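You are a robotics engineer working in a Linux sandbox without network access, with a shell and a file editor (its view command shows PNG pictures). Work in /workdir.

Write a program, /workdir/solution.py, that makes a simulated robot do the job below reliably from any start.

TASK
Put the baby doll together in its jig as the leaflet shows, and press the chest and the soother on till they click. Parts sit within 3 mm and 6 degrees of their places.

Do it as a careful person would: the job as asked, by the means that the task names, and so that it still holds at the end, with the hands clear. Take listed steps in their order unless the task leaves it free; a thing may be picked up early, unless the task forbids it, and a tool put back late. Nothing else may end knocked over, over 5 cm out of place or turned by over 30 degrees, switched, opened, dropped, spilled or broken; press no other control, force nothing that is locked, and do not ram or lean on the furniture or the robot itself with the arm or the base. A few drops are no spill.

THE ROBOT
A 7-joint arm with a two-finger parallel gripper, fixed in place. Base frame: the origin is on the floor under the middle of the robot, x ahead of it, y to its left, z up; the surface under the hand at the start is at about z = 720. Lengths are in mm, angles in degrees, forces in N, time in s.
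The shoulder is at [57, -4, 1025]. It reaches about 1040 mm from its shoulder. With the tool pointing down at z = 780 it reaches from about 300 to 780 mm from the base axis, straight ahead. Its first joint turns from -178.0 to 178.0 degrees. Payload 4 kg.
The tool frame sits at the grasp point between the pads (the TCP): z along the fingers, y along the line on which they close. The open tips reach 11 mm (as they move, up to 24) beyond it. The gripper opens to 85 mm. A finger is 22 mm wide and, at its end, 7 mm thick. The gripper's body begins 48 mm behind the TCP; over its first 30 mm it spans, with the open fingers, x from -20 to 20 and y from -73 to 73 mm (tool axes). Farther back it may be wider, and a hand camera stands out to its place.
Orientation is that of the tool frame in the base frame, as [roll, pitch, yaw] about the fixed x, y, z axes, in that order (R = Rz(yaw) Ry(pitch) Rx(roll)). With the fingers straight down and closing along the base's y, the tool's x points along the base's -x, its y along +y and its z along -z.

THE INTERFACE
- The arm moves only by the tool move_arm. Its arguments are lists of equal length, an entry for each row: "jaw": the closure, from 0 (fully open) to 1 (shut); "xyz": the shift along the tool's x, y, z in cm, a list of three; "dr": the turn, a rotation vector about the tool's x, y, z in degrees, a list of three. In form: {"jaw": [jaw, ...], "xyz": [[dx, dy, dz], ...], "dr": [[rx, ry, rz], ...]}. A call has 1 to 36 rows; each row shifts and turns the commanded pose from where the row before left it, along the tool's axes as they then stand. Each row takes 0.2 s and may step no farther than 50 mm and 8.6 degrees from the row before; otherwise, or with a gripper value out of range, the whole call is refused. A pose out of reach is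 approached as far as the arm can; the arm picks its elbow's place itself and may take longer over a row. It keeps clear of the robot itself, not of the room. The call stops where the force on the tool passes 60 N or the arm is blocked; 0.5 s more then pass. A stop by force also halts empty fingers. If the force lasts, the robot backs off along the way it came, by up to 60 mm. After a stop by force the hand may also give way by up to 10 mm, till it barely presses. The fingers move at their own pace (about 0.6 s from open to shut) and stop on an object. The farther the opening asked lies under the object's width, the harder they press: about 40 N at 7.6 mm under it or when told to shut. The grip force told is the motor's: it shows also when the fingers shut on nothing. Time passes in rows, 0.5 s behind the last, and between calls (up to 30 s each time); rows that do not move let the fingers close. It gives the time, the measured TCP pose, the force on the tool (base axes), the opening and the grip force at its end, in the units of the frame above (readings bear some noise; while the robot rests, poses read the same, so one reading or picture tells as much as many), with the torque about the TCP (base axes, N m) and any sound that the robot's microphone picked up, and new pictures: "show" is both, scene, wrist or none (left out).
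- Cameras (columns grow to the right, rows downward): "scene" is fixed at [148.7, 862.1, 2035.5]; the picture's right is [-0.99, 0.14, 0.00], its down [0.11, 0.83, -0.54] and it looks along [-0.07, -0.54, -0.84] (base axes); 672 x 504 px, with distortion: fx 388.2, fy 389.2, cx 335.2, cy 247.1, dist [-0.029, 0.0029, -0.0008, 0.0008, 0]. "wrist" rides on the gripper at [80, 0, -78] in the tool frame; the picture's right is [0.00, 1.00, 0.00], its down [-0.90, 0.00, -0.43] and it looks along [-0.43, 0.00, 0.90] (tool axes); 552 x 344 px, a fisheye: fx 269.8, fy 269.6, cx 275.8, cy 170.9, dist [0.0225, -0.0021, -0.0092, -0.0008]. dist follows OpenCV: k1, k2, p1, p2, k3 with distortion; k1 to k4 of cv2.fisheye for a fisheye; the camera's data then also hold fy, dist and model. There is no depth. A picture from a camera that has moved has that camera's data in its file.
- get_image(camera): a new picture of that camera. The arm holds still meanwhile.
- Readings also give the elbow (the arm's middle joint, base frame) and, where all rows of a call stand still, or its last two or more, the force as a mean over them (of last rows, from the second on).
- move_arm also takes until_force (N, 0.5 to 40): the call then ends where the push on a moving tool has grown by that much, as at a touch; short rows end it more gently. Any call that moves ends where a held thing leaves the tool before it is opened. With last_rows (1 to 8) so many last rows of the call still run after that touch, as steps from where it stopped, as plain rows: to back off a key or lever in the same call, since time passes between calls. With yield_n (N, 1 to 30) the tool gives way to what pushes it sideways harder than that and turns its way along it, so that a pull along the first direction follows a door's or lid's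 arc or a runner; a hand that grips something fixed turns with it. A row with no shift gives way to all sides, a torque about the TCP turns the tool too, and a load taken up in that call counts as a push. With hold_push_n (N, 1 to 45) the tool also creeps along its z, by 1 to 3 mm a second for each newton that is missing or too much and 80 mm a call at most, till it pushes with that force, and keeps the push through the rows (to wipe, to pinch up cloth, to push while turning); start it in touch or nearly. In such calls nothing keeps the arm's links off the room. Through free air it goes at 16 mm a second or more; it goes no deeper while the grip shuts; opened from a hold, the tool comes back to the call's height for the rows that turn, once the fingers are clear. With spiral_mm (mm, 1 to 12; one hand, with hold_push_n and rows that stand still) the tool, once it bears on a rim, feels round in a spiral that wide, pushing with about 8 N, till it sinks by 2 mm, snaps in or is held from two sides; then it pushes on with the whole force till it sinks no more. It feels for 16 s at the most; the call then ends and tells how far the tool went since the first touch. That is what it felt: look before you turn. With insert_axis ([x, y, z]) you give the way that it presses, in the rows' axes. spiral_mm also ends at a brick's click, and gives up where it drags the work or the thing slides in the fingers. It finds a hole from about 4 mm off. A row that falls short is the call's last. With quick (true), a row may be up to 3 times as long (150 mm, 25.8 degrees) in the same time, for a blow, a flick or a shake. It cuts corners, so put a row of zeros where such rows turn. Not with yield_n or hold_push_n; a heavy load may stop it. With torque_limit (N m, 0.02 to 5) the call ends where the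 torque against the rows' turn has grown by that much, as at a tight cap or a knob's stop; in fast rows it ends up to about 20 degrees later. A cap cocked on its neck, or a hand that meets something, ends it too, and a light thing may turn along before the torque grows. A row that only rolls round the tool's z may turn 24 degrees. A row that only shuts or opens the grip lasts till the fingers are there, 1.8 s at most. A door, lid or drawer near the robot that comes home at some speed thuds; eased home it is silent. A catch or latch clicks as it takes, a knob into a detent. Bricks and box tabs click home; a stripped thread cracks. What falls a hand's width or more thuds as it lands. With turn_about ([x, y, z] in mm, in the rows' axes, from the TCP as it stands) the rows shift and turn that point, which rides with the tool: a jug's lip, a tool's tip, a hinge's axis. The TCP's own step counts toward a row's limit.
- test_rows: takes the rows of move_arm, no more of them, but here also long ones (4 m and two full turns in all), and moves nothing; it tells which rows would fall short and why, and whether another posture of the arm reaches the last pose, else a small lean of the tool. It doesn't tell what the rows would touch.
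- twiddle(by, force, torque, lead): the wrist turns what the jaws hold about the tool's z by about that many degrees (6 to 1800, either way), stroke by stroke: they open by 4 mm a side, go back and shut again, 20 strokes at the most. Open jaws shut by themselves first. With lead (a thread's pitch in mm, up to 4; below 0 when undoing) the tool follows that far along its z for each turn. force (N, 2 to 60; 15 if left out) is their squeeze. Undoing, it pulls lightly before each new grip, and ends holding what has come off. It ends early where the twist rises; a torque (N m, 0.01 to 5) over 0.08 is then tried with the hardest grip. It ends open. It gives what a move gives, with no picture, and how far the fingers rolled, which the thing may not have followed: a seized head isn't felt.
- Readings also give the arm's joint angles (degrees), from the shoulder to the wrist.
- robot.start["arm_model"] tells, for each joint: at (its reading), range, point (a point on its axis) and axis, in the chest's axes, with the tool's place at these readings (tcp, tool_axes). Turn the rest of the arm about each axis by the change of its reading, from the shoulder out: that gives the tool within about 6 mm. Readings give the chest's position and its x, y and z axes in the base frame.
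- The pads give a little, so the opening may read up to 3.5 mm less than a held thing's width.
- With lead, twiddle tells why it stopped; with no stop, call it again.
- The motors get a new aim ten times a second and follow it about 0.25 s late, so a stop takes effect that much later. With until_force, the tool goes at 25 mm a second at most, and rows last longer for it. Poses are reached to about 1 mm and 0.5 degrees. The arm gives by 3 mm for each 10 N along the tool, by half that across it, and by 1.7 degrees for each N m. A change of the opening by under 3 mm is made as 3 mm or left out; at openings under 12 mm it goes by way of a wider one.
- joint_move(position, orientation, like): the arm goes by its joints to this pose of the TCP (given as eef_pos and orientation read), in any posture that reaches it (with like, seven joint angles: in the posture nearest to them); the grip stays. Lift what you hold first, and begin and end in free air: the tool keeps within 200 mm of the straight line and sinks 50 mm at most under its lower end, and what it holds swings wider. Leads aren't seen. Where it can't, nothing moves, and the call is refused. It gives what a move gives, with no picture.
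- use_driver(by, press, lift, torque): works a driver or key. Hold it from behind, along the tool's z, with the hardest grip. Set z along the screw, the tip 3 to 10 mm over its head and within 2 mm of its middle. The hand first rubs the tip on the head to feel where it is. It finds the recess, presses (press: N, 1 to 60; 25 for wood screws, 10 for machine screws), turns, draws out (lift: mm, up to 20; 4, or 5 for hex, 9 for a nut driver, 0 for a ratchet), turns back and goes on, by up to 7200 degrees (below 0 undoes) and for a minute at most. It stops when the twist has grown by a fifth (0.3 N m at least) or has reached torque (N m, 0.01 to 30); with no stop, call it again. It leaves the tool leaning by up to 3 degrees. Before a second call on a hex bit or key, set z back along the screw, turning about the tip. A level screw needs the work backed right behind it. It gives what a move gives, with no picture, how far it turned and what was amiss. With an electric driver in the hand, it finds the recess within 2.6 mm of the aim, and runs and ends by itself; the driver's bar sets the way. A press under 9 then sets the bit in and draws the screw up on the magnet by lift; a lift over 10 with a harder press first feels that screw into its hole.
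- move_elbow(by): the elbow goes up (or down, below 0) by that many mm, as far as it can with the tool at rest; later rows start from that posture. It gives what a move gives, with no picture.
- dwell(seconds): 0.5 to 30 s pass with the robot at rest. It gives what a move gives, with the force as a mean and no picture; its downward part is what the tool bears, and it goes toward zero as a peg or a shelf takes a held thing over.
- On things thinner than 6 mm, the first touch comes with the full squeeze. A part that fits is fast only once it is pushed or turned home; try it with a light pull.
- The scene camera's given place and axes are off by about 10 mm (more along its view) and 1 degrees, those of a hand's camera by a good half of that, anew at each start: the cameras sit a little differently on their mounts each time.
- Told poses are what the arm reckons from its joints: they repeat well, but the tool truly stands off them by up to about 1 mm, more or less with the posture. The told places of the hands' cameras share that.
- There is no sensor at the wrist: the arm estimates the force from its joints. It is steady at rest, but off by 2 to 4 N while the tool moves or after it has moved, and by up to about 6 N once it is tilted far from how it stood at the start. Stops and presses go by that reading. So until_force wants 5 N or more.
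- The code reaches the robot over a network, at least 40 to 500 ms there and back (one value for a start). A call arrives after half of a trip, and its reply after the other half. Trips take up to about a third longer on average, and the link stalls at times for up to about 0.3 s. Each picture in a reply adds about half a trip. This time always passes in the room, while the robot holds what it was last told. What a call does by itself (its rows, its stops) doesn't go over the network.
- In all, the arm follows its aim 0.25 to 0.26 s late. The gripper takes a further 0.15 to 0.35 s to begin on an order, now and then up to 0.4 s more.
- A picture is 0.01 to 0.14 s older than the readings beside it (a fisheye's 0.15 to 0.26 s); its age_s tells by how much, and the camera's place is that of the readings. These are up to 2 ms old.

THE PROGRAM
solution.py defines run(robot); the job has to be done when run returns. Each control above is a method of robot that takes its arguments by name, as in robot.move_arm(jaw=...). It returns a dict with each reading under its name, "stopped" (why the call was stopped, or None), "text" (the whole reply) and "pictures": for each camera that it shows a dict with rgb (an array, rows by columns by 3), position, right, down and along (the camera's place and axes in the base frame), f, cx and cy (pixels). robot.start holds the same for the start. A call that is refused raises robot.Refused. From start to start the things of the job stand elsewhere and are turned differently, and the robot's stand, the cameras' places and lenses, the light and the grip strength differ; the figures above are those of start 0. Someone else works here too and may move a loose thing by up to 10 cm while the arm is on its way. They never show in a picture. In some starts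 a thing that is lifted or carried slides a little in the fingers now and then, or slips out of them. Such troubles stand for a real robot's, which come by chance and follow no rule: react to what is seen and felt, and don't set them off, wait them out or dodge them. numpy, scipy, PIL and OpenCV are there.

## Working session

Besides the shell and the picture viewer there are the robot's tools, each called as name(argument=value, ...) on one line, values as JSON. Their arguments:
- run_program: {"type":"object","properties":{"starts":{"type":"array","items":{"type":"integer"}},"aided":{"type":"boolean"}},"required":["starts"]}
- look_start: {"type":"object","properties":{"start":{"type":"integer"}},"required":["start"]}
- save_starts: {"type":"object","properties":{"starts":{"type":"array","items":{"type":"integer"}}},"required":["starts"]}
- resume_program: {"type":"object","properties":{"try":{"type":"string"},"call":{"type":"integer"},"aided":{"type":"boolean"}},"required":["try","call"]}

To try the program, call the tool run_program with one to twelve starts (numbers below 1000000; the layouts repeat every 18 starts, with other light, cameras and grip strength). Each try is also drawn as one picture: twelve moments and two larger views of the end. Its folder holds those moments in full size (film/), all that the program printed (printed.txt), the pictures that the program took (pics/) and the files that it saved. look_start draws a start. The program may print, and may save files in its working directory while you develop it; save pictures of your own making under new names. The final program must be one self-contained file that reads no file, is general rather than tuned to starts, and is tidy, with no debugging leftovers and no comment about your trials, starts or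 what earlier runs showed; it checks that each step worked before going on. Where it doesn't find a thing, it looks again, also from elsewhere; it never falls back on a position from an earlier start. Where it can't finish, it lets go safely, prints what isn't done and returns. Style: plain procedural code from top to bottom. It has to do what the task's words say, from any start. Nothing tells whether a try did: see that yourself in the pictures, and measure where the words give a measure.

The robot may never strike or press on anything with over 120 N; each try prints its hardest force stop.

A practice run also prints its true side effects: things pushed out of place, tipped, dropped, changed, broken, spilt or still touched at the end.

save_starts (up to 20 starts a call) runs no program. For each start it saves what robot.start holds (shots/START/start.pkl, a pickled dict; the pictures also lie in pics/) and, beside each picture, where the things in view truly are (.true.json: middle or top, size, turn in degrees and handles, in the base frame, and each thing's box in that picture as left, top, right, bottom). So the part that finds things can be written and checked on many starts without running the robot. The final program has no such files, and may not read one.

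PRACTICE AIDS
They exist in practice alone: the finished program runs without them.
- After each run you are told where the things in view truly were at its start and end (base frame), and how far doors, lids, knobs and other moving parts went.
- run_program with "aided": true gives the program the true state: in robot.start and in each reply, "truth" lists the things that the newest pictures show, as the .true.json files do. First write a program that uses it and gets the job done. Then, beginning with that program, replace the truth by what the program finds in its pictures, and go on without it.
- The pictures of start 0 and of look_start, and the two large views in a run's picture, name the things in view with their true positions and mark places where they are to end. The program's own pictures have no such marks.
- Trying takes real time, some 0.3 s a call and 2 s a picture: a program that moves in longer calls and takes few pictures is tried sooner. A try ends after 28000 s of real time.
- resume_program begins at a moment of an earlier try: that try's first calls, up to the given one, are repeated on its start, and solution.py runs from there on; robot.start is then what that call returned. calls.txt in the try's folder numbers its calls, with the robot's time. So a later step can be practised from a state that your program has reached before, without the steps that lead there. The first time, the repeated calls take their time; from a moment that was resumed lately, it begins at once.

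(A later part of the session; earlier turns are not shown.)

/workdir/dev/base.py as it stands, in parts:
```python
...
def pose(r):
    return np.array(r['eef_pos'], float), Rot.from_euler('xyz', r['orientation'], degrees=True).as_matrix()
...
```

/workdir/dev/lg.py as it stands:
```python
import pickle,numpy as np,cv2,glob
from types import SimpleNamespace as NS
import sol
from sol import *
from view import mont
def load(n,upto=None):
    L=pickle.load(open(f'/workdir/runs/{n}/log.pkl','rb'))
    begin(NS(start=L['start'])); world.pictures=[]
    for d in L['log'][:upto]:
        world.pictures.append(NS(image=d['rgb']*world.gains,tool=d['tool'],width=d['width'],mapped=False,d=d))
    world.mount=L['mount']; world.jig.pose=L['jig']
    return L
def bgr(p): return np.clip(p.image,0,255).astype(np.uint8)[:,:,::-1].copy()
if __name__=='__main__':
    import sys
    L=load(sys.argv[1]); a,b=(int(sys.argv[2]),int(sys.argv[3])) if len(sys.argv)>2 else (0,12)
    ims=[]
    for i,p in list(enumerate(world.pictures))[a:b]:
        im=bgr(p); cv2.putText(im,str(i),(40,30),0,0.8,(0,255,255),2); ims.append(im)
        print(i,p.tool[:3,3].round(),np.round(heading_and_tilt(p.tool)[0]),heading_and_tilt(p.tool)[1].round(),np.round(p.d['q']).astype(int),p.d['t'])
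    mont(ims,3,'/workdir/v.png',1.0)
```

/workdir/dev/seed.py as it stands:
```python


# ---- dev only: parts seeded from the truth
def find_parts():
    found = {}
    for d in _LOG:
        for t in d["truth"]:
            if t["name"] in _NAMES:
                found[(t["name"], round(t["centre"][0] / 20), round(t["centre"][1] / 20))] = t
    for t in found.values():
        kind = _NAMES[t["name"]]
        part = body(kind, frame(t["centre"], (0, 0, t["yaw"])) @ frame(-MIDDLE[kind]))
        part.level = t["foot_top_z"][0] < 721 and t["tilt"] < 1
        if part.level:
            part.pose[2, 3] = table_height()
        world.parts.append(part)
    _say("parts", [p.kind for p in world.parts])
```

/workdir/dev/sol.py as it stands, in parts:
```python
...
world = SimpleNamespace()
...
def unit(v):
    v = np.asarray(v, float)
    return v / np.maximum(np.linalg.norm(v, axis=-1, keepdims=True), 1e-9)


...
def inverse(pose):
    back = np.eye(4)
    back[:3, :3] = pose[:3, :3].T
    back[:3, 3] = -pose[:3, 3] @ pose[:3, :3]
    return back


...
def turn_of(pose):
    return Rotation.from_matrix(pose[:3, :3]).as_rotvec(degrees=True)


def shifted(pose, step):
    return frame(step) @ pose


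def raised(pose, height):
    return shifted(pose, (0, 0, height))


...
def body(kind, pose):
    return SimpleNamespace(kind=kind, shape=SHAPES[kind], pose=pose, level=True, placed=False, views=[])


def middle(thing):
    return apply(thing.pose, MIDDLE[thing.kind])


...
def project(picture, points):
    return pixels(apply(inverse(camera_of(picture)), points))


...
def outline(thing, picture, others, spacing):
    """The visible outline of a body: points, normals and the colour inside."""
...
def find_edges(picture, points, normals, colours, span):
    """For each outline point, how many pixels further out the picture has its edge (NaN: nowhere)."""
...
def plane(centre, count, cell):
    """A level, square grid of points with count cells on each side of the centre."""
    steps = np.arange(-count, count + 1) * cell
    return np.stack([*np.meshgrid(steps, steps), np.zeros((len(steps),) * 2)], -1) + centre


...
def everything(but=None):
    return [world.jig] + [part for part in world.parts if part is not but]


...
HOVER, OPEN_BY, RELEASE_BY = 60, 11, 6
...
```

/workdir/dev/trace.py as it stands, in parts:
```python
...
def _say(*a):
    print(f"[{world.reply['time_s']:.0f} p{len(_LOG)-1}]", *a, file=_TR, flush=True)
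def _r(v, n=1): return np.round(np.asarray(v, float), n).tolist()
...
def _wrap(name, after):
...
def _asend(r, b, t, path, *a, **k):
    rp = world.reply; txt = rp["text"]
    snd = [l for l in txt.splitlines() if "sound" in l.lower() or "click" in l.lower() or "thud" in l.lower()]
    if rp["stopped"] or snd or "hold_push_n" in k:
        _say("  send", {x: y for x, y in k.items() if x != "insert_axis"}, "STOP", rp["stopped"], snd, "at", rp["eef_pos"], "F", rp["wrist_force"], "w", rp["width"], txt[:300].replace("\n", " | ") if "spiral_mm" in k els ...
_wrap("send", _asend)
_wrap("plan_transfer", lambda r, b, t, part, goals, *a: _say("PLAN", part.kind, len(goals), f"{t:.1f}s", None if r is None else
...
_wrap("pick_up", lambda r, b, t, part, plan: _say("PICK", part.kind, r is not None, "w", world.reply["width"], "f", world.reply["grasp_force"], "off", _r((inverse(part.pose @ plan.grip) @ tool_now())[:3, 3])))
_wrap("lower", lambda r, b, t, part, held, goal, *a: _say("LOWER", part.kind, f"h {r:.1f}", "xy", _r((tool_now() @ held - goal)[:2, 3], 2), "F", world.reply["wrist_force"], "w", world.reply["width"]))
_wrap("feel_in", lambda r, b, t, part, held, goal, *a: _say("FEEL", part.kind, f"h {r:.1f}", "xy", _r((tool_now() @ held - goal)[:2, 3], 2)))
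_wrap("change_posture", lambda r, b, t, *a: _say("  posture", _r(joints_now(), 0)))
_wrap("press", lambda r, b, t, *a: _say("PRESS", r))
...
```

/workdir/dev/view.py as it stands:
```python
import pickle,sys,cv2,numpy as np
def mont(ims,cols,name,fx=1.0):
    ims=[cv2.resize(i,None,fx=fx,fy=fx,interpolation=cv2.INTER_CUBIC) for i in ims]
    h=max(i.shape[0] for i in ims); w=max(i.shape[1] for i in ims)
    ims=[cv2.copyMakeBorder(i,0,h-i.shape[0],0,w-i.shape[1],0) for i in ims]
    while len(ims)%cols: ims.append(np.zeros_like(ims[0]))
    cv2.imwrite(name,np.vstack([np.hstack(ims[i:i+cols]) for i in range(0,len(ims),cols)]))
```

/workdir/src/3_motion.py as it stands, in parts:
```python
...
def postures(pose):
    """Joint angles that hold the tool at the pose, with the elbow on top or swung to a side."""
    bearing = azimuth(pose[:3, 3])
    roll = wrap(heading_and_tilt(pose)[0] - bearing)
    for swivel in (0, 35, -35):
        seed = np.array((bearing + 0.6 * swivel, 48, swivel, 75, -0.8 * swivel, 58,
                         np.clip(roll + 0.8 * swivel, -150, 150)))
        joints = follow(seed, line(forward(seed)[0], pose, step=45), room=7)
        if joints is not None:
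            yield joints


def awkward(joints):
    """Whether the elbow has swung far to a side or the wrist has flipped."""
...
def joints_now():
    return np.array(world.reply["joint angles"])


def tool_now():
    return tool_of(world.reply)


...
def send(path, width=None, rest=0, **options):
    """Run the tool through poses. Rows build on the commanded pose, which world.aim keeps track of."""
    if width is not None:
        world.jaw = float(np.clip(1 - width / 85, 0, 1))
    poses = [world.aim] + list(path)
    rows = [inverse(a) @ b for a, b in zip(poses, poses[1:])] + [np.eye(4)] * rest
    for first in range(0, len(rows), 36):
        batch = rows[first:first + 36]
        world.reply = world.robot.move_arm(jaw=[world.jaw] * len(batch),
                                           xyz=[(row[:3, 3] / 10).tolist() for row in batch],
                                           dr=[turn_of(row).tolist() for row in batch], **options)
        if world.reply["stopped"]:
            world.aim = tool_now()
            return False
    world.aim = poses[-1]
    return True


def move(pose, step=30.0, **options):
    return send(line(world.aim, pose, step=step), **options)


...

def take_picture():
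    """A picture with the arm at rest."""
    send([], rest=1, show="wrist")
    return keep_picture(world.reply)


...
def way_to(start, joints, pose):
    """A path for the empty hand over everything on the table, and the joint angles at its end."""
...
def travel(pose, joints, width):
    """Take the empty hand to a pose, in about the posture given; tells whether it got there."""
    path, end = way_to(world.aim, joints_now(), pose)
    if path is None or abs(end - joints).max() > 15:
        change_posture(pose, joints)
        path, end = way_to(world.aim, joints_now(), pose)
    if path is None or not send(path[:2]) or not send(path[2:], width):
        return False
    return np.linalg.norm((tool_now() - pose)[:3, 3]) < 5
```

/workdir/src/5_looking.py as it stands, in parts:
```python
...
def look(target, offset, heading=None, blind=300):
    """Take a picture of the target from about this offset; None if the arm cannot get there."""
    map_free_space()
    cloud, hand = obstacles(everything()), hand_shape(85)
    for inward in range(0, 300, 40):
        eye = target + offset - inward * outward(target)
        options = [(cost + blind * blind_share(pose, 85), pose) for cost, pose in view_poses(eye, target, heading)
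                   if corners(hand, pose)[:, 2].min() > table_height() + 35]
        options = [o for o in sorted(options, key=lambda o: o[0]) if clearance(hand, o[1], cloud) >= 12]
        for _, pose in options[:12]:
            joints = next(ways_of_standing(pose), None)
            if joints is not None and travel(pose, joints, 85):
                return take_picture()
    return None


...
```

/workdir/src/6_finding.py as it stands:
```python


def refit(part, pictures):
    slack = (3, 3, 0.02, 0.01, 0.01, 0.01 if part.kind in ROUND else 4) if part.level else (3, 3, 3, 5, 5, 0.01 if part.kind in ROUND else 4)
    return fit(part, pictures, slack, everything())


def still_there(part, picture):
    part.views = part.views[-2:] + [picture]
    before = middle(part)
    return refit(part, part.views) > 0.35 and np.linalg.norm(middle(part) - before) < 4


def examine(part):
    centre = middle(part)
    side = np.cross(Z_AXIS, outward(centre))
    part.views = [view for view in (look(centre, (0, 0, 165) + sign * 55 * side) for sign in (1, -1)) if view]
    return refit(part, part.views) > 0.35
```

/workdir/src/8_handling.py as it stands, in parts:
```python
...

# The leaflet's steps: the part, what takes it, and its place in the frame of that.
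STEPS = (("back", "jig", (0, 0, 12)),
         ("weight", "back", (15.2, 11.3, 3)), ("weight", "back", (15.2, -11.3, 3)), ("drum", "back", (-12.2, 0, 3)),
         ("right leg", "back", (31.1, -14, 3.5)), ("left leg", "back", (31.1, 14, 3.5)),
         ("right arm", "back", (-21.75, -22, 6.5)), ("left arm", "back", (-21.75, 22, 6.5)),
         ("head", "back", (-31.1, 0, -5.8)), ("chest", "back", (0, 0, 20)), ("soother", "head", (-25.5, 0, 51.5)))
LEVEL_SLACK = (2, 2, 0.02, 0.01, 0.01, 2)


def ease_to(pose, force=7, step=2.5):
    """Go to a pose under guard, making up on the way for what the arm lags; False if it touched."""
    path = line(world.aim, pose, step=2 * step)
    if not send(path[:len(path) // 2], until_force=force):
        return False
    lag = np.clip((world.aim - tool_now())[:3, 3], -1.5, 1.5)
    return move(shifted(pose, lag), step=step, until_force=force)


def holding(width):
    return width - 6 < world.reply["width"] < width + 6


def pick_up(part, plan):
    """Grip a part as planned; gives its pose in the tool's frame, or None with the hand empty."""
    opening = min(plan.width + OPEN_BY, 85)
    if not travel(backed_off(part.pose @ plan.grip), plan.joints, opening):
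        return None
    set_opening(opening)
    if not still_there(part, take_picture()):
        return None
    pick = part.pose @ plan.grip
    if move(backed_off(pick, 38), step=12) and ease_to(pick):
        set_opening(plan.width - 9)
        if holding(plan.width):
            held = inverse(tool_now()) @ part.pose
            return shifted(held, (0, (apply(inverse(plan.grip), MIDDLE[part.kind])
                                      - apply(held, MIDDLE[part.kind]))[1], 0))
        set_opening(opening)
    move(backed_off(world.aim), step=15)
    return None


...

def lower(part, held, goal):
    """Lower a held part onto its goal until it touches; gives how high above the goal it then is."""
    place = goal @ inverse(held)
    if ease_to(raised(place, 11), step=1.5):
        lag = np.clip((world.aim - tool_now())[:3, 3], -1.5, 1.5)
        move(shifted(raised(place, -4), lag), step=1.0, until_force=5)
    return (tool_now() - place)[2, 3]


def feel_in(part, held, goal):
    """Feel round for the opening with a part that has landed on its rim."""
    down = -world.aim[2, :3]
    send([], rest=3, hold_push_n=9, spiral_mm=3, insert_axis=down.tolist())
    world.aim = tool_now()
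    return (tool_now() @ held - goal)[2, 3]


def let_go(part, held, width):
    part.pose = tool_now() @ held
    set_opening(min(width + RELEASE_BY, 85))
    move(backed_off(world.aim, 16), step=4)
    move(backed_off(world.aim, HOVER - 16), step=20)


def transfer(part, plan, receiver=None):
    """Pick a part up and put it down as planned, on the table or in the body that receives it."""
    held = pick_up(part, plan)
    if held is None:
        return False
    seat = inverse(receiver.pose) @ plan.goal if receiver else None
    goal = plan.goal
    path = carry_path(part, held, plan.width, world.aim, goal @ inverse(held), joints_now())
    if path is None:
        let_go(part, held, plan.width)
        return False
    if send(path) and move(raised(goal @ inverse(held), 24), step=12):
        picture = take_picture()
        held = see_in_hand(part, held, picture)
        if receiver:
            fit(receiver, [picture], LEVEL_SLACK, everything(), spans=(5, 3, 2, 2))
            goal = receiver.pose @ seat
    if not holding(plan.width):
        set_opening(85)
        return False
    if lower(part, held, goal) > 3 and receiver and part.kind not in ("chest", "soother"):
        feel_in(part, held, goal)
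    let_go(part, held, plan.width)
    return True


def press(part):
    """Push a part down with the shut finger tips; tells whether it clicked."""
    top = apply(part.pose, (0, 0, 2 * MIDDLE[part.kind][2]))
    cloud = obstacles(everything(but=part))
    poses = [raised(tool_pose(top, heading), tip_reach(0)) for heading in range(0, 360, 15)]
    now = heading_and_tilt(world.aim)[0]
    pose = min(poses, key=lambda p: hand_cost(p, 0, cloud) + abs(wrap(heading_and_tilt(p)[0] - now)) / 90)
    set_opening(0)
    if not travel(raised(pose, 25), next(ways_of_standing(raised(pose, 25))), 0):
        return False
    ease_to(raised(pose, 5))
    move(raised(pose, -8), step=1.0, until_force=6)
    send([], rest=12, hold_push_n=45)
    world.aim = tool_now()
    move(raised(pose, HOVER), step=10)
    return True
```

```bash
cd /workdir; cut -c1-260 runs/008_start0/trace.txt | head -120
```

```text
[44 p6] CAL 0.87 [657.9, 43.1, 719.9] r[-0.0, -0.0, -89.9] [69.5, -1.7, -81.0]
[74 p12] parts ['back', 'right leg', 'right arm', 'left leg', 'left arm', 'head', 'weight', 'weight', 'drum', 'chest', 'soother']
[85 p14]  fit refit back 2 sc 0.91 mv [0.3, 0.1, -0.0] [0.0, 0.0, 0.5] ERR [0.3, 0.1, 0.1] yaw 0.5 truetilt 0
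[85 p14] EXAM back True in jig [-202.0, -15.3, 0.0] r[-0.0, 0.0, -77.6] 0.4s
[85 p14] PLAN back 1 0.2s cost 6.4 pick [640.0, 245.0, 747.0] h13 lean 0 grip [2.0, -0.0, 27.3] goal [658.0, 43.0, 732.0] j [18.0, 57.0, -11.0, 60.0, 10.0, 64.0, -16.0]
[94 p15]  fit refit back 3 sc 0.91 mv [-0.1, 0.1, -0.0] [-0.0, -0.0, 0.0] ERR [0.2, 0.2, 0.1] yaw 0.5 truetilt 0
[101 p15] PICK back True w 58.1 f 31.5 off [0.2, -0.0, -0.5]
[107 p16]  fit see_in_hand back 1 sc 0.83 mv [-0.0, 0.1, -0.0] [0.0, 0.0, 0.0] ERR [-0.5, 0.0, -0.1] yaw 0.1 truetilt 0
[107 p16]  fit transfer jig 1 sc 0.89 mv [0.1, -0.2, -0.0] [0.0, -0.0, 0.0] 
[114 p16]   send {'until_force': 5} STOP stopped in row 14: the force on the tool changed by as much as was asked; the commanded pose now lies on the row's line, as far along as the tool got [] at [658.0, 41.0, 760.4] F [-1.3, -0.4, 0.8] w 58.1 
[114 p16] LOWER back h 0.7 xy [0.03, 0.07] F [-1.3, -0.4, 0.8] w 58.1
[129 p18]  fit refit back 2 sc 0.96 mv [-0.1, 0.2, -0.1] [-0.2, 0.3, -0.0] ERR [-0.1, 0.1, -0.3] yaw 0.1 truetilt 0
[129 p18] EXAM back True in jig [-0.2, -0.1, 12.6] r[-0.1, -0.2, -0.0] 0.5s
[141 p20]  fit refit weight 2 sc 0.84 mv [0.1, 0.4, -0.0] [-0.0, 0.0, 0.0] ERR [0.1, 0.4, -0.1] yaw  truetilt 0
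[141 p20] EXAM weight True in jig [144.6, 43.8, 0.0] r[-0.0, -0.0, -38.1] 0.3s
[141 p20] PLAN weight 1 2.8s cost 9.2 pick [702.0, -102.0, 765.0] h-38 lean 0 grip [-0.0, 0.0, 44.6] goal [669.0, 28.0, 735.0] j [-11.0, 58.0, -4.0, 53.0, 4.0, 69.0, -31.0]
[154 p21]  fit refit weight 3 sc 0.82 mv [0.0, -0.0, -0.0] [0.0, -0.0, 0.0] ERR [0.1, 0.3, -0.1] yaw  truetilt 0
[162 p21] PICK weight True w 16.0 f 29.8 off [0.6, -0.0, -0.2]
[167 p22]  fit see_in_hand weight 1 sc 0.85 mv [0.3, -0.1, -0.0] [-0.0, 0.0, -0.0] ERR [-0.1, 0.2, -0.4] yaw  truetilt 1
[167 p22]  fit transfer back 1 sc 0.91 mv [0.3, -0.3, -0.0] [-0.0, -0.0, -0.0] ERR [0.2, -0.1, -0.3] yaw 0.1 truetilt 0
[175 p22]   send {'until_force': 5} STOP stopped in row 15: the force on the tool changed by as much as was asked; the commanded pose now lies on the row's line, as far along as the tool got [] at [669.9, 27.7, 780.8] F [-1.0, 1.0, -0.8] w 16.0 
[175 p22] LOWER weight h 0.5 xy [-0.27, -0.19] F [-1.0, 1.0, -0.8] w 16.0
[191 p24]  fit refit weight 2 sc 0.91 mv [-0.9, 0.9, 0.5] [-0.3, 5.6, 0.0] ERR [-0.6, 0.4, 0.4] yaw  truetilt 0
[191 p24] EXAM weight True in jig [14.6, 9.0, 16.6] r[-6.0, -1.2, -14.9] 0.4s
[201 p26]  fit refit weight 2 sc 0.84 mv [0.2, 0.1, -0.0] [0.0, -0.0, -0.0] ERR [0.2, 0.1, -0.1] yaw  truetilt 0
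[201 p26] EXAM weight True in jig [71.5, -110.0, 0.0] r[0.0, -0.0, -166.1] 0.4s
[201 p26] PLAN weight 1 3.3s cost 10.4 pick [544.0, -28.0, 765.0] h-16 lean 0 grip [2.2, 3.9, 44.6] goal [647.0, 28.0, 736.0] j [-7.0, 39.0, -6.0, 96.0, 5.0, 45.0, -17.0]
[214 p27]  fit refit weight 3 sc 0.77 mv [0.1, -0.0, -0.0] [0.0, -0.0, 0.0] ERR [0.2, 0.1, -0.1] yaw  truetilt 0
[222 p27] PICK weight True w 16.0 f 28.9 off [0.1, -0.4, 0.2]
[230 p28]  fit see_in_hand weight 1 sc 0.89 mv [0.0, 0.1, -0.0] [-0.0, 0.0, -0.0] ERR [0.2, -0.0, -0.1] yaw  truetilt 0
[230 p28]  fit transfer back 1 sc 0.92 mv [-0.6, 0.3, -0.0] [-0.0, 0.0, 0.3] ERR [-0.5, 0.2, -0.3] yaw 0.4 truetilt 0
[236 p28]   send {'until_force': 5} STOP stopped in row 8: the force on the tool changed by as much as was asked; the commanded pose now lies on the row's line, as far along as the tool got [] at [650.5, 30.1, 786.3] F [0.3, 0.2, 1.4] w 15.6 
[236 p28] LOWER weight h 6.4 xy [0.61, -0.13] F [0.3, 0.2, 1.4] w 15.6
[253 p28]   send {'rest': 3, 'hold_push_n': 9, 'spiral_mm': 3} STOP None [] at [651.5, 29.6, 786.2] F [1.4, 3.0, 4.8] w 15.6 time_s: 253.3 | eef_pos: [651.5, 29.6, 786.2] | orientation: [-179.7, 0.4, -148.4] | wrist_force: [1.4, 3.0, 4.8] | mean force: [-0.68,
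[253 p28] FEEL weight h 6.2 xy [1.94, -0.43]
[273 p30]  fit refit weight 2 sc 0.32 mv [-1.1, -2.0, -2.1] [2.6, 8.1, 0.3] ERR [-2.9, -4.6, 0.6] yaw  truetilt 35
[273 p30] EXAM weight False in jig [16.8, -12.7, 19.9] r[-5.2, 6.4, 61.7] 0.5s
[524 p30]   posture [21.0, 34.0, 42.0, 85.0, -24.0, 70.0, -156.0]
[534 p32]  fit refit drum 2 sc 0.92 mv [0.0, 0.2, -0.0] [-0.0, -0.0, -0.0] ERR [0.0, 0.2, -0.1] yaw  truetilt 0
[534 p32] EXAM drum True in jig [157.6, -29.4, 0.0] r[-0.0, -0.0, 76.9] 1.4s
[534 p32] PLAN drum 1 3.2s cost 10.9 pick [629.0, -111.0, 766.0] h-88 lean 15 grip [-0.9, 3.2, 46.3] goal [657.0, 55.0, 735.0] j [11.0, 49.0, 23.0, 79.0, -3.0, 53.0, -82.0]
[544 p33]  fit refit drum 3 sc 0.91 mv [-0.1, -0.0, -0.0] [0.0, -0.0, -0.0] ERR [-0.1, 0.2, -0.1] yaw  truetilt 0
[552 p33] PICK drum True w 25.7 f 39.3 off [-0.4, 0.2, 0.3]
[559 p34]  fit see_in_hand drum 1 sc 0.88 mv [-0.8, -0.2, 0.2] [-0.0, -0.0, 0.0] ERR [0.0, -0.2, 0.6] yaw  truetilt 0
[559 p34]  fit transfer back 1 sc 0.83 mv [0.3, -0.3, -0.0] [-0.0, -0.0, 0.5] ERR [-0.1, 0.8, -0.3] yaw -0.1 truetilt 0
[566 p34]   send {'until_force': 5} STOP stopped in row 15: the force on the tool changed by as much as was asked; the commanded pose now lies on the row's line, as far along as the tool got [] at [662.4, 56.7, 785.0] F [1.3, 0.9, 0.7] w 25.7 
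[566 p34] LOWER drum h 3.9 xy [0.07, 0.46] F [1.3, 0.9, 0.7] w 25.7
[584 p34]   send {'rest': 3, 'hold_push_n': 9, 'spiral_mm': 3} STOP None [] at [665.4, 57.0, 783.4] F [-1.5, 2.1, 6.8] w 25.7 time_s: 583.7 | eef_pos: [665.4, 57.0, 783.4] | orientation: [179.6, -15.3, -162.0] | wrist_force: [-1.5, 2.1, 6.8] | mean force: [-1.
[584 p34] FEEL drum h 2.3 xy [2.97, 0.77]
[620 p36]  fit refit drum 2 sc 0.98 mv [-2.7, -0.8, -1.5] [0.8, -0.6, -0.0] ERR [0.0, 0.9, 0.3] yaw  truetilt 0
[620 p36] EXAM drum True in jig [-12.2, 0.1, 16.4] r[0.0, 0.8, 3.0] 0.5s
```

View /workdir/runs/008_start0/film.png

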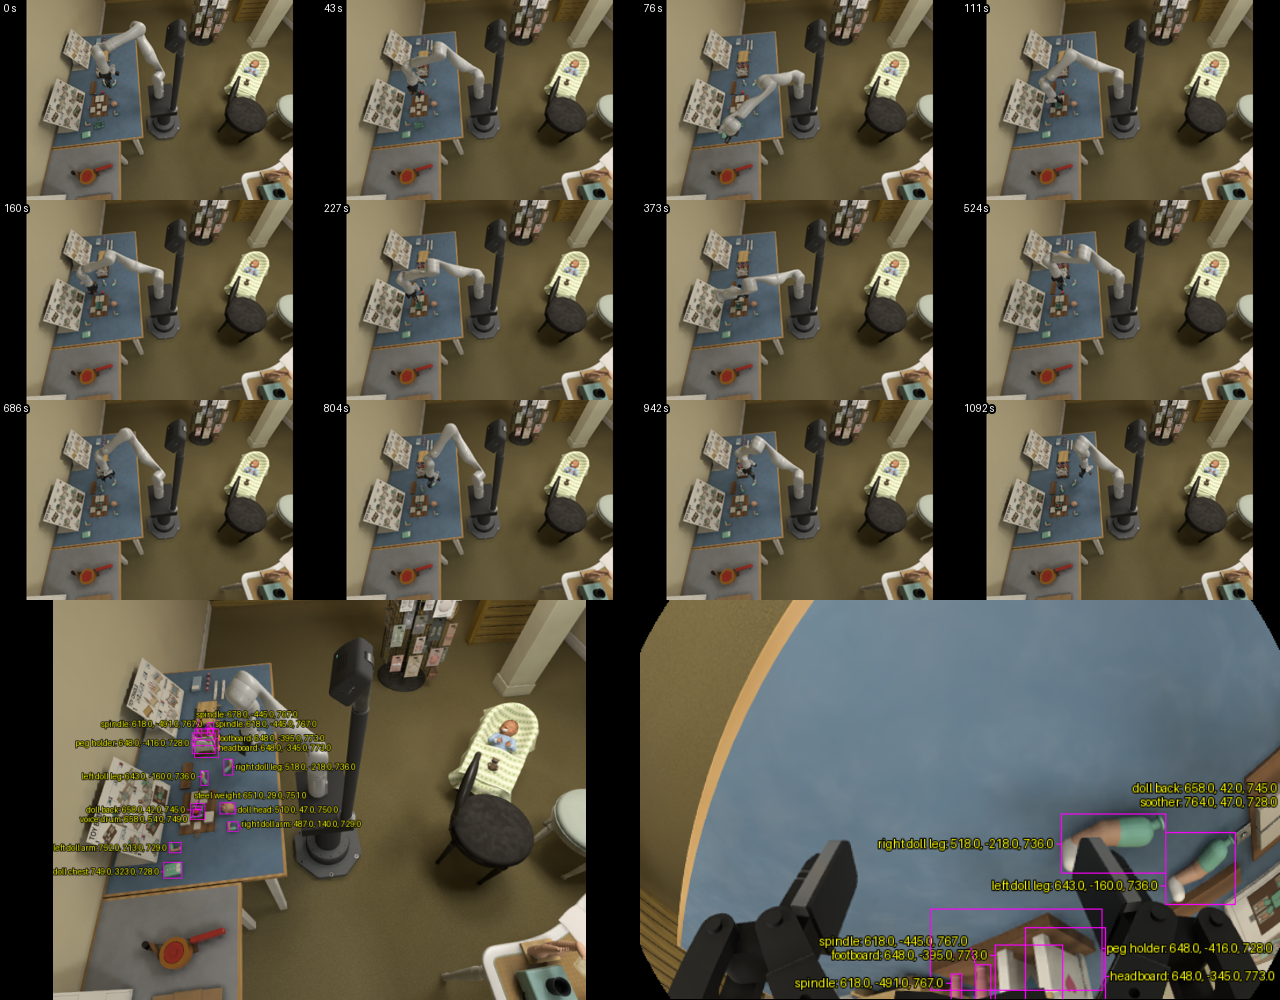

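```bash
cd /workdir/dev && grep -v "^go" ../runs/006_start0/printed.txt | head -19 | cut -c1-130; cat > ov.py <<'EOF'
from lg import *
import sys
def overlay(p,things,others,centre=None,half=70,fx=4,span=2.5):
    c=project(p,centre) if centre is not None else np.array([276,172]); u0,v0=int(c[0]-half),int(c[1]-half)
    im=cv2.copyMakeBorder(bgr(p),400,400,400,400,0)[v0+400:v0+400+2*half,u0+400:u0+400+2*half]
    im=cv2.resize(im,None,fx=fx,fy=fx,interpolation=cv2.INTER_CUBIC)
    for t in things:
        pts,n,col=outline(t,p,others,2.0); g=find_edges(p,pts,n,col,span); uv=project(p,pts)
        for (u,v),e in zip(uv,g):
            cv2.circle(im,(int((u-u0+0.5)*fx),int((v-v0+0.5)*fx)),1,(0,255,255) if abs(e)<0.7 else (0,0,255) if np.isfinite(e) else (255,0,255),-1)
    return im
def state(L,i):
    d=L['log'][min(i,len(L['log'])-1)]; world.mount=d['mount']; world.jig.pose=d['jig']; world.parts=[body(k,p) for k,p in d['parts']]
if __name__=='__main__':
    L=load(sys.argv[1]); ims=[]
    half=int(sys.argv[2])
    for a in sys.argv[3:]:
        i,j=(map(int,a.split(':')) if ':' in a else (int(a),int(a)+1)); state(L,j); p=world.pictures[i]
        near=[t for t in world.parts if np.linalg.norm(middle(t)-p.tool[:3,3])<170]
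        t=min(world.parts,key=lambda t:np.linalg.norm(project(p,middle(t))-(276,200)))
        ims.append(overlay(p,near,everything(),middle(t),half,max(1,280//half)))
    mont(ims,3,'/workdir/v.png')
EOF
python3 ov.py 008_start0 90 22 24 28 29 30 34
```

```text
step [0, 0, 0] {} moved [0.  0.1 0.2] at [560.1, -129.6, 769.8] [179.9, 0.0, 90.0] F [0.3, 1.8, 0.9] None w 0.0 4.8
step [0, 0, 0] {} moved [-0.1  0.   0. ] at [560.0, -129.6, 769.8] [180.0, 0.0, 90.0] F [0.2, 1.9, 0.8] None w 0.0 6.0
step [0, 0, 0] {} moved [0. 0. 0.] at [560.0, -129.6, 769.8] [179.9, 0.0, 90.0] F [0.2, 2.0, 0.7] None w 0.0 7.2
step [0.3, 0, 0] {} moved [0. 0. 0.] at [560.0, -129.6, 769.8] [179.9, 0.0, 90.0] F [0.2, 1.9, 0.9] None w 0.0 8.5
step [0.3, 0, 0] {} moved [ 0.8 -0.3  0. ] at [560.8, -129.9, 769.8] [180.0, -0.1, 90.0] F [0.1, 0.7, -0.1] None w 0.0 9.8
step [0.3, 0, 0] {} moved [0. 0. 0.] at [560.8, -129.9, 769.8] [179.9, 0.0, 90.0] F [0.1, 0.7, -0.1] None w 0.0 11.0
step [0.3, 0, 0] {} moved [-0.1  0.   0. ] at [560.7, -129.9, 769.8] [179.9, 0.0, 90.0] F [0.1, 0.7, -0.1] None w 0.0 12.3
step [0, -0.5, 0] {} moved [0.1 0.  0. ] at [560.8, -129.9, 769.8] [179.9, 0.0, 90.0] F [0.1, 0.8, -0.1] None w 0.0 13.5
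step [0, -0.5, 0] {} moved [-0.1 -0.9  0.2] at [560.7, -130.8, 770.0] [179.9, -0.1, 90.0] F [0.3, 0.4, -1.1] None w 0.0 14.8
step [0, -0.5, 0] {} moved [ 0.   0.1 -0.1] at [560.7, -130.7, 769.9] [179.9, 0.0, 90.0] F [0.2, 0.4, -1.1] None w 0.0 16.0
step [0, -0.5, 0] {} moved [-0.2 -1.5  0.4] at [560.5, -132.2, 770.3] [179.9, -0.1, 90.0] F [0.6, 0.7, -1.5] None w 0.0 17.2
step [0, 0, -3] {} moved [-0.2  0.3 -3.6] at [560.3, -131.9, 766.7] [180.0, -0.1, 90.0] F [-0.2, 0.3, 0.0] None w 0.0 18.5
step [0, 0, -3] {} moved [ 0.2  0.4 -2.7] at [560.5, -131.5, 764.0] [180.0, -0.1, 90.0] F [0.2, 0.0, -1.0] None w 0.0 19.8
step [0, 0, -3] {} moved [ 0.1 -0.2 -3.1] at [560.6, -131.7, 760.9] [180.0, -0.1, 90.0] F [-0.2, 0.4, -1.0] None w 0.0 21.1
step [-1, 1, 0] {} moved [-0.4  1.2  0.2] at [560.2, -130.5, 761.1] [179.9, 0.0, 90.0] F [-0.9, -0.6, -0.2] None w 0.0 22.3
step [-1, 1, 0] {} moved [-0.9  1.1 -0.1] at [559.3, -129.4, 761.0] [180.0, 0.0, 90.0] F [-0.1, 1.1, -0.2] None w 0.0 23.5
step [-1, 1, 0] {} moved [-0.9  1.1  0. ] at [558.4, -128.3, 761.0] [179.9, 0.0, 90.0] F [-0.8, -0.6, -0.7] None w 0.0 24.8
step [0, 0, -25] {'until_force': 5} moved [ -0.6  -0.6 -17.2] at [557.8, -128.9, 743.8] [180.0, 0.0, 90.0] F [0.2, 0.3, 1.4] stopp
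time_s: 27.4
```

View /workdir/v.png

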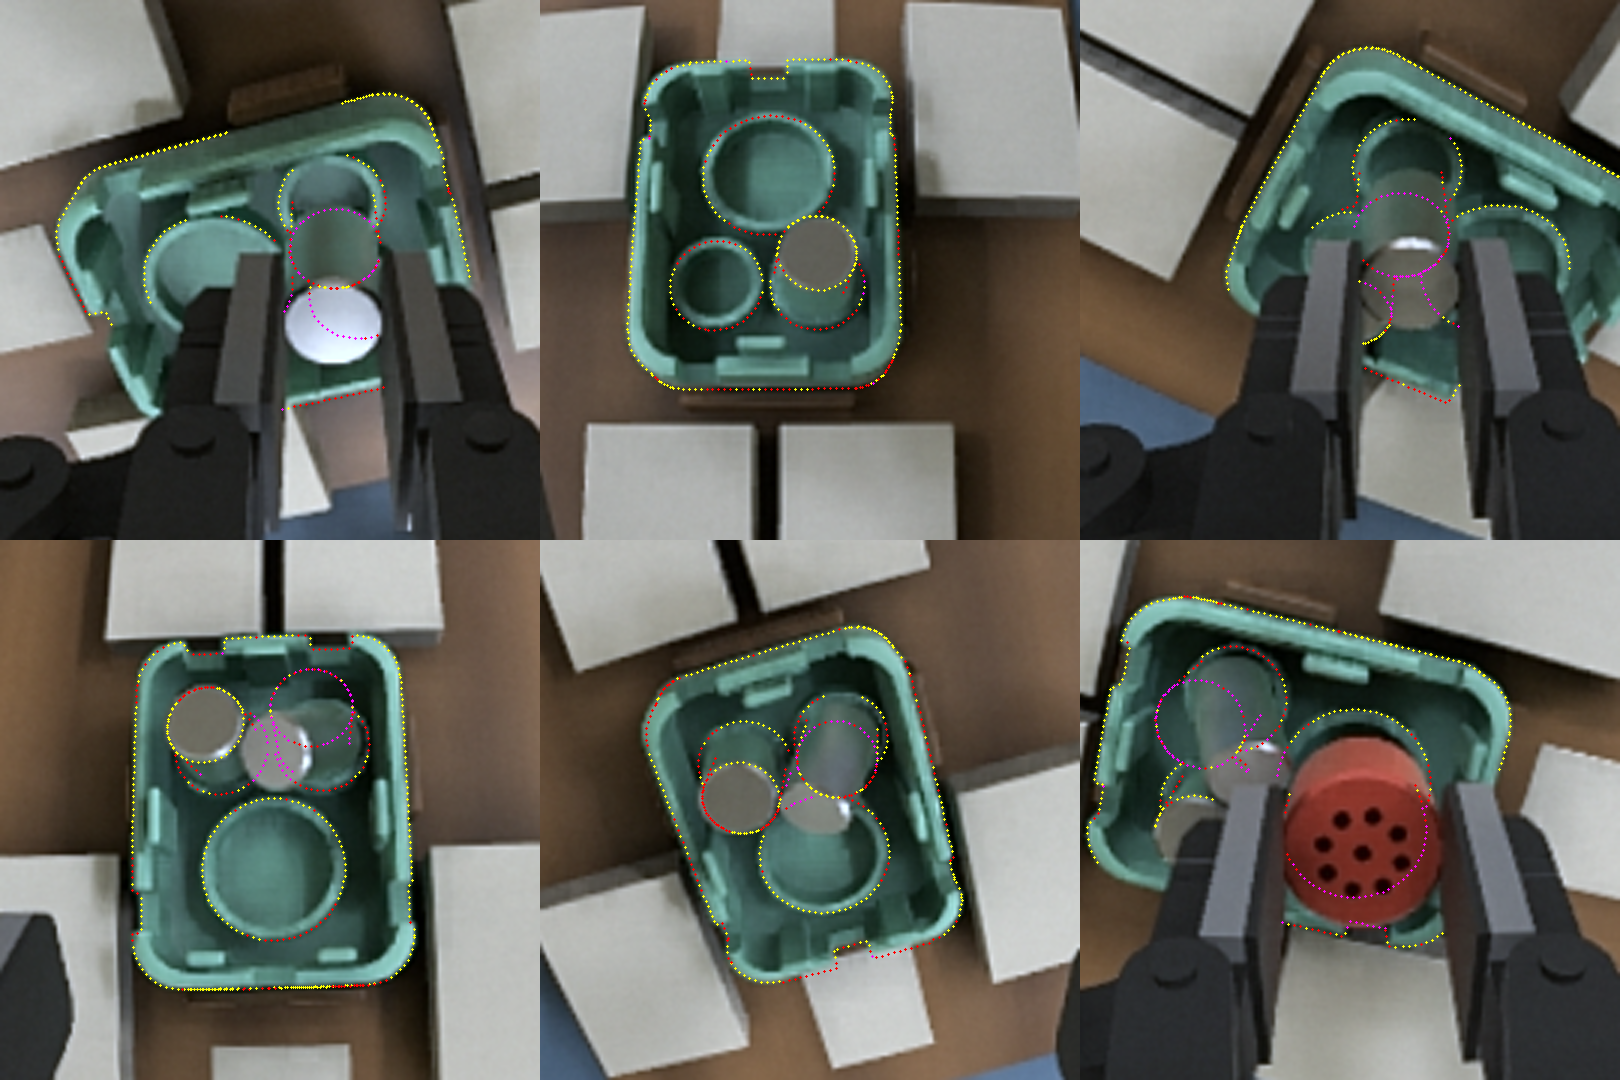

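```bash
cd /workdir && python3 - <<'EOF'
p='/workdir/src/3_motion.py'; s=open(p).read()
s=s.replace('''        if world.reply["stopped"]:
            world.aim = tool_now()
            return False
''','''        if world.reply["stopped"]:
            world.aim = tool_now()
            if "until_force" in options and "changed by as much" in world.reply["stopped"]:
                way = unit((poses[-1] - poses[0])[:3, 3])
                world.aim = shifted(poses[-1], way * (way @ (world.aim - poses[-1])[:3, 3]))
            return False
''')
s=s.replace('''def take_picture():
    """A picture with the arm at rest."""
    send([], rest=1, show="wrist")
''','''def trim_aim():
    """In free air the tool stands at its commanded pose, but for the joints' friction."""
    error = tool_now() @ inverse(world.aim)
    offset = (tool_now() - world.aim)[:3, 3]
    if np.linalg.norm(offset) > 1.8 or np.linalg.norm(turn_of(error)) > 0.6:
        world.aim = tool_now()
    else:
        world.aim = shifted(world.aim, 0.3 * offset)


def take_picture():
    """A picture with the arm at rest."""
    send([], rest=1, show="wrist")
    trim_aim()
''')
s=s.replace('''    path, end = way_to(world.aim, joints_now(), pose)
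    if path is None or abs(end''','''    trim_aim()
    path, end = way_to(world.aim, joints_now(), pose)
    if path is None or abs(end''')
s=s.replace('''    if path is None or not send(path[:2]) or not send(path[2:], width):
        return False
    return np.linalg.norm((tool_now() - pose)[:3, 3]) < 5''','''    if path is None or not send(path, width):
        return False
    return np.linalg.norm((tool_now() - pose)[:3, 3]) < 8''')
open(p,'w').write(s)
p='/workdir/src/5_looking.py'; s=open(p).read()
s=s.replace('''            if joints is not None and travel(pose, joints, 85):
                return take_picture()
''','''            if joints is not None:
                if travel(pose, joints, 85):
                    return take_picture()
                break
''')
open(p,'w').write(s)
p='/workdir/src/8_handling.py'; s=open(p).read()
a=s.index('# The leaflet'); b=s.index('def holding')
s=s[:a]+'''# The leaflet's steps: the part, what takes it, and its place in the frame of that.
STEPS = (("back", "jig", (0, 0, 12.6)),
         ("weight", "back", (15.2, 11.3, 3.5)), ("weight", "back", (15.2, -11.3, 3.5)),
         ("drum", "back", (-12.2, 0, 3.5)),
         ("right leg", "back", (31.1, -14, 3)), ("left leg", "back", (31.1, 14, 3)),
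         ("right arm", "back", (-21.75, -22, 6)), ("left arm", "back", (-21.75, 22, 6)),
         ("head", "back", (-31.1, 0, -6.3)), ("chest", "back", (0, 0, 19.7)),
         ("soother", "head", (-25.5, 0, 51.5)))

# How far above its place a part is sure to have entered, and its play there along x and y.
FITS = {"back": (2.8, (1.2, 1.2)), "weight": (4.3, (0.5, 0.5)), "drum": (4.3, (0.5, 0.5)),
        "right leg": (3.5, (1.5, 0.7)), "left leg": (3.5, (1.5, 0.7)), "head": (3.5, (1.5, 0.7)),
        "right arm": (3.5, (0.7, 1.5)), "left arm": (3.5, (0.7, 1.5)),
        "chest": (6, (0.7, 0.7)), "soother": (6, (0.5, 0.5))}
LEVEL_SLACK = (2, 2, 0.02, 0.01, 0.01, 2)


'''+s[b:]
s=s.replace("and ease_to(pick):","and move(pick, step=3, until_force=7):")
a=s.index('def lower('); b=s.index('def let_go')
s=s[:a]+'''def lower(place):
    """Go down to a pose and on until the tool touches; gives where it then is, from that pose."""
    if move(raised(place, 10.5), step=2.5, until_force=6):
        move(raised(place, -5), step=1.0, until_force=5)
    return (tool_now() - place)[:3, 3]


def insert(part, held, goal):
    """Lower a part into its place. While it lands on the rim, lift it and try the likeliest spot left."""
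    entered, play = FITS[part.kind]
    place = goal @ inverse(held)
    spots = plane((0, 0, 0), 12, 0.2).reshape(-1, 3)[:, :2]
    odds = np.exp(-(spots ** 2).sum(1) / (2 * 0.55 ** 2))
    fits = np.linalg.norm((spots[:, None] - spots) / play, axis=-1) < 1
    bias = np.zeros(2)
    for _ in range(14):
        spot = spots[(fits @ odds).argmax()]
        aim = shifted(place, goal[:3, :2] @ (spot - bias))
        move(raised(aim, 15), step=5)
        reached = (lower(aim) + (aim - place)[:3, 3]) @ goal[:3, :3]
        if reached[2] < entered:
            return True
        if not holding(part.width):
            break
        odds[np.linalg.norm((spots - reached[:2]) / play, axis=1) < 1] *= 0.2
        bias += 0.4 * (reached[:2] - spot)
        move(raised(world.aim, 3), step=3)
    return False


'''+s[b:]
s=s.replace('''    if lower(part, held, goal) > 3 and receiver and part.kind not in ("chest", "soother"):
        feel_in(part, held, goal)
''','''    part.width = plan.width
    if receiver:
        insert(part, held, goal)
    else:
        lower(goal @ inverse(held))
''')
s=s.replace('''    ease_to(raised(pose, 5))
    move(raised(pose, -8), step=1.0, until_force=6)
''','''    lower(pose)
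''').replace('''    world.aim = tool_now()
    move(raised(pose, HOVER), step=10)''','''    move(raised(world.aim, HOVER + 25), step=10)''')
open(p,'w').write(s)
p='/workdir/dev/trace.py'; s=open(p).read()
a=s.index('_wrap("lower"'); b=s.index('_wrap("change_posture"')
s=s[:a]+'''_wrap("lower", lambda r, b, t, *a: _say("  lower", _r(r, 2), "F", world.reply["wrist_force"], "w", world.reply["width"]))
_wrap("insert", lambda r, b, t, part, held, goal, *a: _say("INSERT", part.kind, r, _r((inverse(goal) @ tool_now() @ held)[:3, 3], 2)))
'''+s[b:]
s=s.replace('if rp["stopped"] or snd','if (rp["stopped"] and "changed by as much" not in rp["stopped"]) or snd').replace('''txt[:300].replace("\\n", " | ") if "spiral_mm" in k else ""''','''txt[-400:].replace("\\n", " | ") if "hold_push_n" in k else ""''')
open(p,'w').write(s)
p='/workdir/src/6_finding.py'; s=open(p).read()
s=s.replace("return refit(part, part.views) > 0.35\n","return bool(part.views) and refit(part, part.views) > 0.35\n")
open(p,'w').write(s)
EOF
dev/build.sh dev/rec.py dev/trace.py dev/seed.py
```

```text
1408 solution.py
```

run_program(starts=[18], aided=true)

```text
start 18: the program ran to its end; ended at 923 s after 395 calls; force stops 0; side effects: none; picture: runs/009_start18/film.png
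truly, at the start (base frame, mm): doll back middle [642.0, 245.0, 732.0], turned -168.0 degrees; right doll leg middle [518.0, -218.0, 736.0], turned -106.0 degrees; right doll arm middle [487.0, 140.0, 729.0], turned 92.0 degrees; left doll leg middle [620.0, -237.0, 736.0], turned -77.0 degrees; left doll arm middle [752.0, 213.0, 729.0], turned 17.0 degrees; doll head middle [510.0, 47.0, 750.0], turned -9.0 degrees; steel weight middle [702.0, -102.0, 733.0], turned -128.0 degrees; steel weight middle [548.0, -29.0, 733.0], turned 104.0 degrees; voice drum middle [629.0, -115.0, 733.0], turned -13.0 degrees; doll chest middle [749.0, 323.0, 728.0], turned 7.0 degrees
truly, at the end (base frame, mm): doll back middle [658.0, 134.0, 739.0], turned -102.0 degrees; right doll leg middle [558.0, 241.0, 736.0], turned -169.0 degrees; right doll arm middle [665.0, 291.0, 729.0], turned -171.0 degrees; left doll leg middle [566.0, 208.0, 736.0], turned -169.0 degrees; left doll arm middle [681.0, 194.0, 729.0], turned 179.0 degrees; doll head middle [818.0, 344.0, 745.0], turned 98.0 degrees; doll chest middle [636.0, 237.0, 743.0], turned -165.0 degrees; soother middle [670.0, 413.0, 726.0], turned -121.0 degrees; leaflet middle [919.0, 68.0, 853.0], turned -91.0 degrees; parts holder middle [738.0, -195.0, 726.0], turned -90.0 degrees
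not seen back
not seen back
not seen back
cpu 37 sim 923.1 pics 96
```

```bash
cd /workdir; cut -c1-230 runs/009_start18/trace.txt | head -24; grep -E "PRESS|hold_push|INSERT|PICK" runs/009_start18/trace.txt | cut -c1-600 | tail -30
```

```text
[38 p6] CAL 0.85 [658.4, 42.3, 720.1] r[0.0, -0.0, -90.2] [70.6, 2.3, -77.5]
[63 p12] parts ['back', 'right leg', 'right arm', 'left leg', 'left arm', 'head', 'weight', 'weight', 'drum', 'chest', 'soother']
[74 p14]  fit refit back 2 sc 0.89 mv [0.4, -0.3, -0.0] [-0.0, -0.0, 0.2] ERR [0.4, -0.3, 0.3] yaw 0.2 truetilt 0
[74 p14] EXAM back True in jig [-202.4, -16.5, -0.0] r[-0.0, -0.0, -77.7] 0.5s
[74 p14] PLAN back 1 0.2s cost 5.9 pick [640.0, 244.0, 747.0] h12 lean 0 grip [2.0, -0.0, 27.3] goal [658.0, 42.0, 733.0] j [30.0, 57.0, 17.0, 61.0, -16.0, 64.0, -1.0]
[83 p15]  fit refit back 3 sc 0.88 mv [0.2, 0.1, -0.0] [-0.0, -0.0, 0.0] ERR [0.6, -0.2, 0.3] yaw 0.2 truetilt 0
[90 p15] PICK back True w 58.0 f 24.2 off [0.1, -0.6, -0.2]
[94 p15]   send {} STOP stopped in row 14: the held thing left the tool; the commanded pose is now the measured one [] at [657.4, 46.0, 787.9] F [-0.8, -2.4, 2.0] w 49.1 
[104 p17]  fit refit back 2 sc 0.00 mv [0.0, 0.0, 0.0] [0.0, 0.0, 0.0] ERR [-14.4, 137.8, -13.7] yaw -55.8 truetilt 13
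[104 p17] EXAM back False in jig [-202.5, -16.3, -0.0] r[0.0, -0.0, -77.6] 0.4s
[104 p17] PLAN back 1 0.2s cost 5.9 pick [641.0, 244.0, 747.0] h12 lean 0 grip [2.0, -0.0, 27.3] goal [658.0, 42.0, 733.0] j [29.0, 56.0, 14.0, 61.0, -13.0, 64.0, -3.0]
[112 p18]  fit refit back 3 sc 0.00 mv [0.0, 0.0, 0.0] [0.0, 0.0, 0.0] ERR [-14.4, 137.8, -13.7] yaw -55.8 truetilt 13
[112 p18] PICK back False w 69.2 f 0.0 off [-0.1, -0.0, -60.1]
[122 p20]  fit refit back 2 sc 0.00 mv [-1.8, -1.7, -0.0] [-0.0, 0.0, -0.5] ERR [-16.2, 136.1, -13.7] yaw -56.3 truetilt 13
[122 p20] EXAM back False in jig [-200.8, -18.1, -0.0] r[0.0, -0.0, -78.1] 0.4s
[122 p20] PLAN back 1 0.2s cost 5.9 pick [639.0, 243.0, 747.0] h12 lean 0 grip [2.0, 0.0, 27.3] goal [658.0, 42.0, 733.0] j [29.0, 56.0, 14.0, 62.0, -13.0, 64.0, -3.0]
[131 p21]  fit refit back 3 sc 0.00 mv [-0.8, -0.2, 0.0] [-0.0, 0.0, -0.3] ERR [-17.0, 135.9, -13.7] yaw -56.6 truetilt 13
[131 p21] PICK back False w 69.2 f 0.1 off [0.6, 0.2, -60.1]
[141 p23]  fit refit back 2 sc 0.00 mv [0.0, 0.0, 0.0] [0.0, 0.0, 0.0] ERR [-17.0, 135.9, -13.7] yaw -56.6 truetilt 13
[141 p23] EXAM back False in jig [-200.6, -18.9, -0.0] r[0.0, -0.0, -78.4] 0.5s
[141 p23] PLAN back 1 0.2s cost 5.9 pick [638.0, 243.0, 747.0] h11 lean 0 grip [2.0, 0.0, 27.3] goal [658.0, 42.0, 733.0] j [28.0, 56.0, 13.0, 62.0, -12.0, 63.0, -4.0]
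[149 p24]  fit refit back 3 sc 0.00 mv [0.0, 0.0, 0.0] [0.0, 0.0, 0.0] ERR [-17.0, 135.9, -13.7] yaw -56.6 truetilt 13
[149 p24] PICK back False w 69.2 f 0.0 off [-0.1, -0.2, -59.6]
[159 p26]  fit refit weight 2 sc 0.92 mv [-0.1, -0.2, -0.0] [-0.0, -0.0, 0.0] ERR [-0.1, -0.2, 0.1] yaw  truetilt 0
[90 p15] PICK back True w 58.0 f 24.2 off [0.1, -0.6, -0.2]
[112 p18] PICK back False w 69.2 f 0.0 off [-0.1, -0.0, -60.1]
[131 p21] PICK back False w 69.2 f 0.1 off [0.6, 0.2, -60.1]
[149 p24] PICK back False w 69.2 f 0.0 off [-0.1, -0.2, -59.6]
[178 p27] PICK weight True w 16.0 f 24.8 off [0.7, -0.3, -0.2]
[191 p28] INSERT weight True [-0.11, 0.73, -3.49]
[230 p33] PICK weight True w 16.0 f 22.3 off [0.3, 0.1, 0.0]
[258 p36] PICK weight True w 16.0 f 20.1 off [0.5, 0.0, -0.3]
[270 p37] INSERT weight True [1.01, -0.33, 4.09]
[311 p42] PICK drum True w 25.7 f 25.3 off [0.1, -0.1, -0.1]
[325 p43] INSERT drum True [1.17, 0.3, -2.18]
[375 p48] PICK right leg True w 23.1 f 24.6 off [0.1, -0.2, -0.2]
[396 p49] INSERT right leg True [-0.18, -0.06, -3.47]
[441 p54] PICK left leg True w 23.1 f 25.0 off [0.1, 0.2, -0.0]
[455 p55] INSERT left leg True [-0.63, -0.69, -2.85]
[494 p60] PICK right arm True w 18.0 f 21.7 off [0.2, -0.1, -0.3]
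[508 p61] INSERT right arm True [0.12, -0.09, -4.34]
[546 p66] PICK left arm True w 48.8 f 24.7 off [-0.2, 0.1, -0.4]
[592 p70] PICK left arm True w 18.0 f 21.7 off [-0.6, 0.2, -0.2]
[609 p71] INSERT left arm True [-0.22, -0.16, -3.34]
[646 p76] PICK head True w 58.5 f 29.6 off [-0.4, -0.4, -0.1]
[748 p77] INSERT head False [1.77, 0.48, 7.88]
[790 p82] PICK chest True w 58.0 f 26.5 off [0.3, 0.2, -0.0]
[808 p83] INSERT chest True [-0.94, -0.25, -4.49]
[838 p85]   send {'rest': 12, 'hold_push_n': 45} STOP None [] at [640.7, 239.8, 773.4] F [-10.6, -7.9, 45.1] w 0.0 .1, 105.1] | wrist_force: [-10.6, -7.9, 45.1] | mean force: [-8.84, -7.05, 35.43] | wrist_torque: [0.24, 0.04, -0.07] | width: 0.0 | grasp_force: 20.5 | joint angles: [4.9, 65.4, -43.0, 62.8, 43.1, 65.5, 58.6] | elbow: [440.0, 24.9, 1203.8] | joints allow a turn about the tool's z of: [280.0, -120.0] | chest position: [-1.1, -0.6, 1024.7] | chest axes: [[1.0, 0.0, 0.0012], [0.0, 1.0, 0.0005], [-0.0012, -0.0005, 1.0]]
[841 p85] PRESS True
[873 p90] PICK soother True w 12.1 f 25.9 off [-0.3, 0.3, -0.0]
[886 p91] INSERT soother True [1.01, 0.13, -4.58]
[914 p93]   send {'rest': 12, 'hold_push_n': 45} STOP None [] at [688.7, 244.6, 743.9] F [-9.5, -4.9, 22.7] w 0.0 7, 0.0, 104.8] | wrist_force: [-9.5, -4.9, 22.7] | mean force: [-2.75, -2.9, 7.54] | wrist_torque: [0.01, 0.15, 0.07] | width: 0.0 | grasp_force: 24.3 | joint angles: [8.3, 73.5, -42.4, 46.4, 43.1, 71.3, 65.5] | elbow: [459.1, 51.1, 1148.0] | joints allow a turn about the tool's z of: [270.0, -110.0] | chest position: [-0.5, -0.2, 1024.8] | chest axes: [[1.0, 0.0, 0.0007], [0.0, 1.0, 0.0003], [-0.0007, -0.0003, 1.0]]
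[916 p93] PRESS True
```

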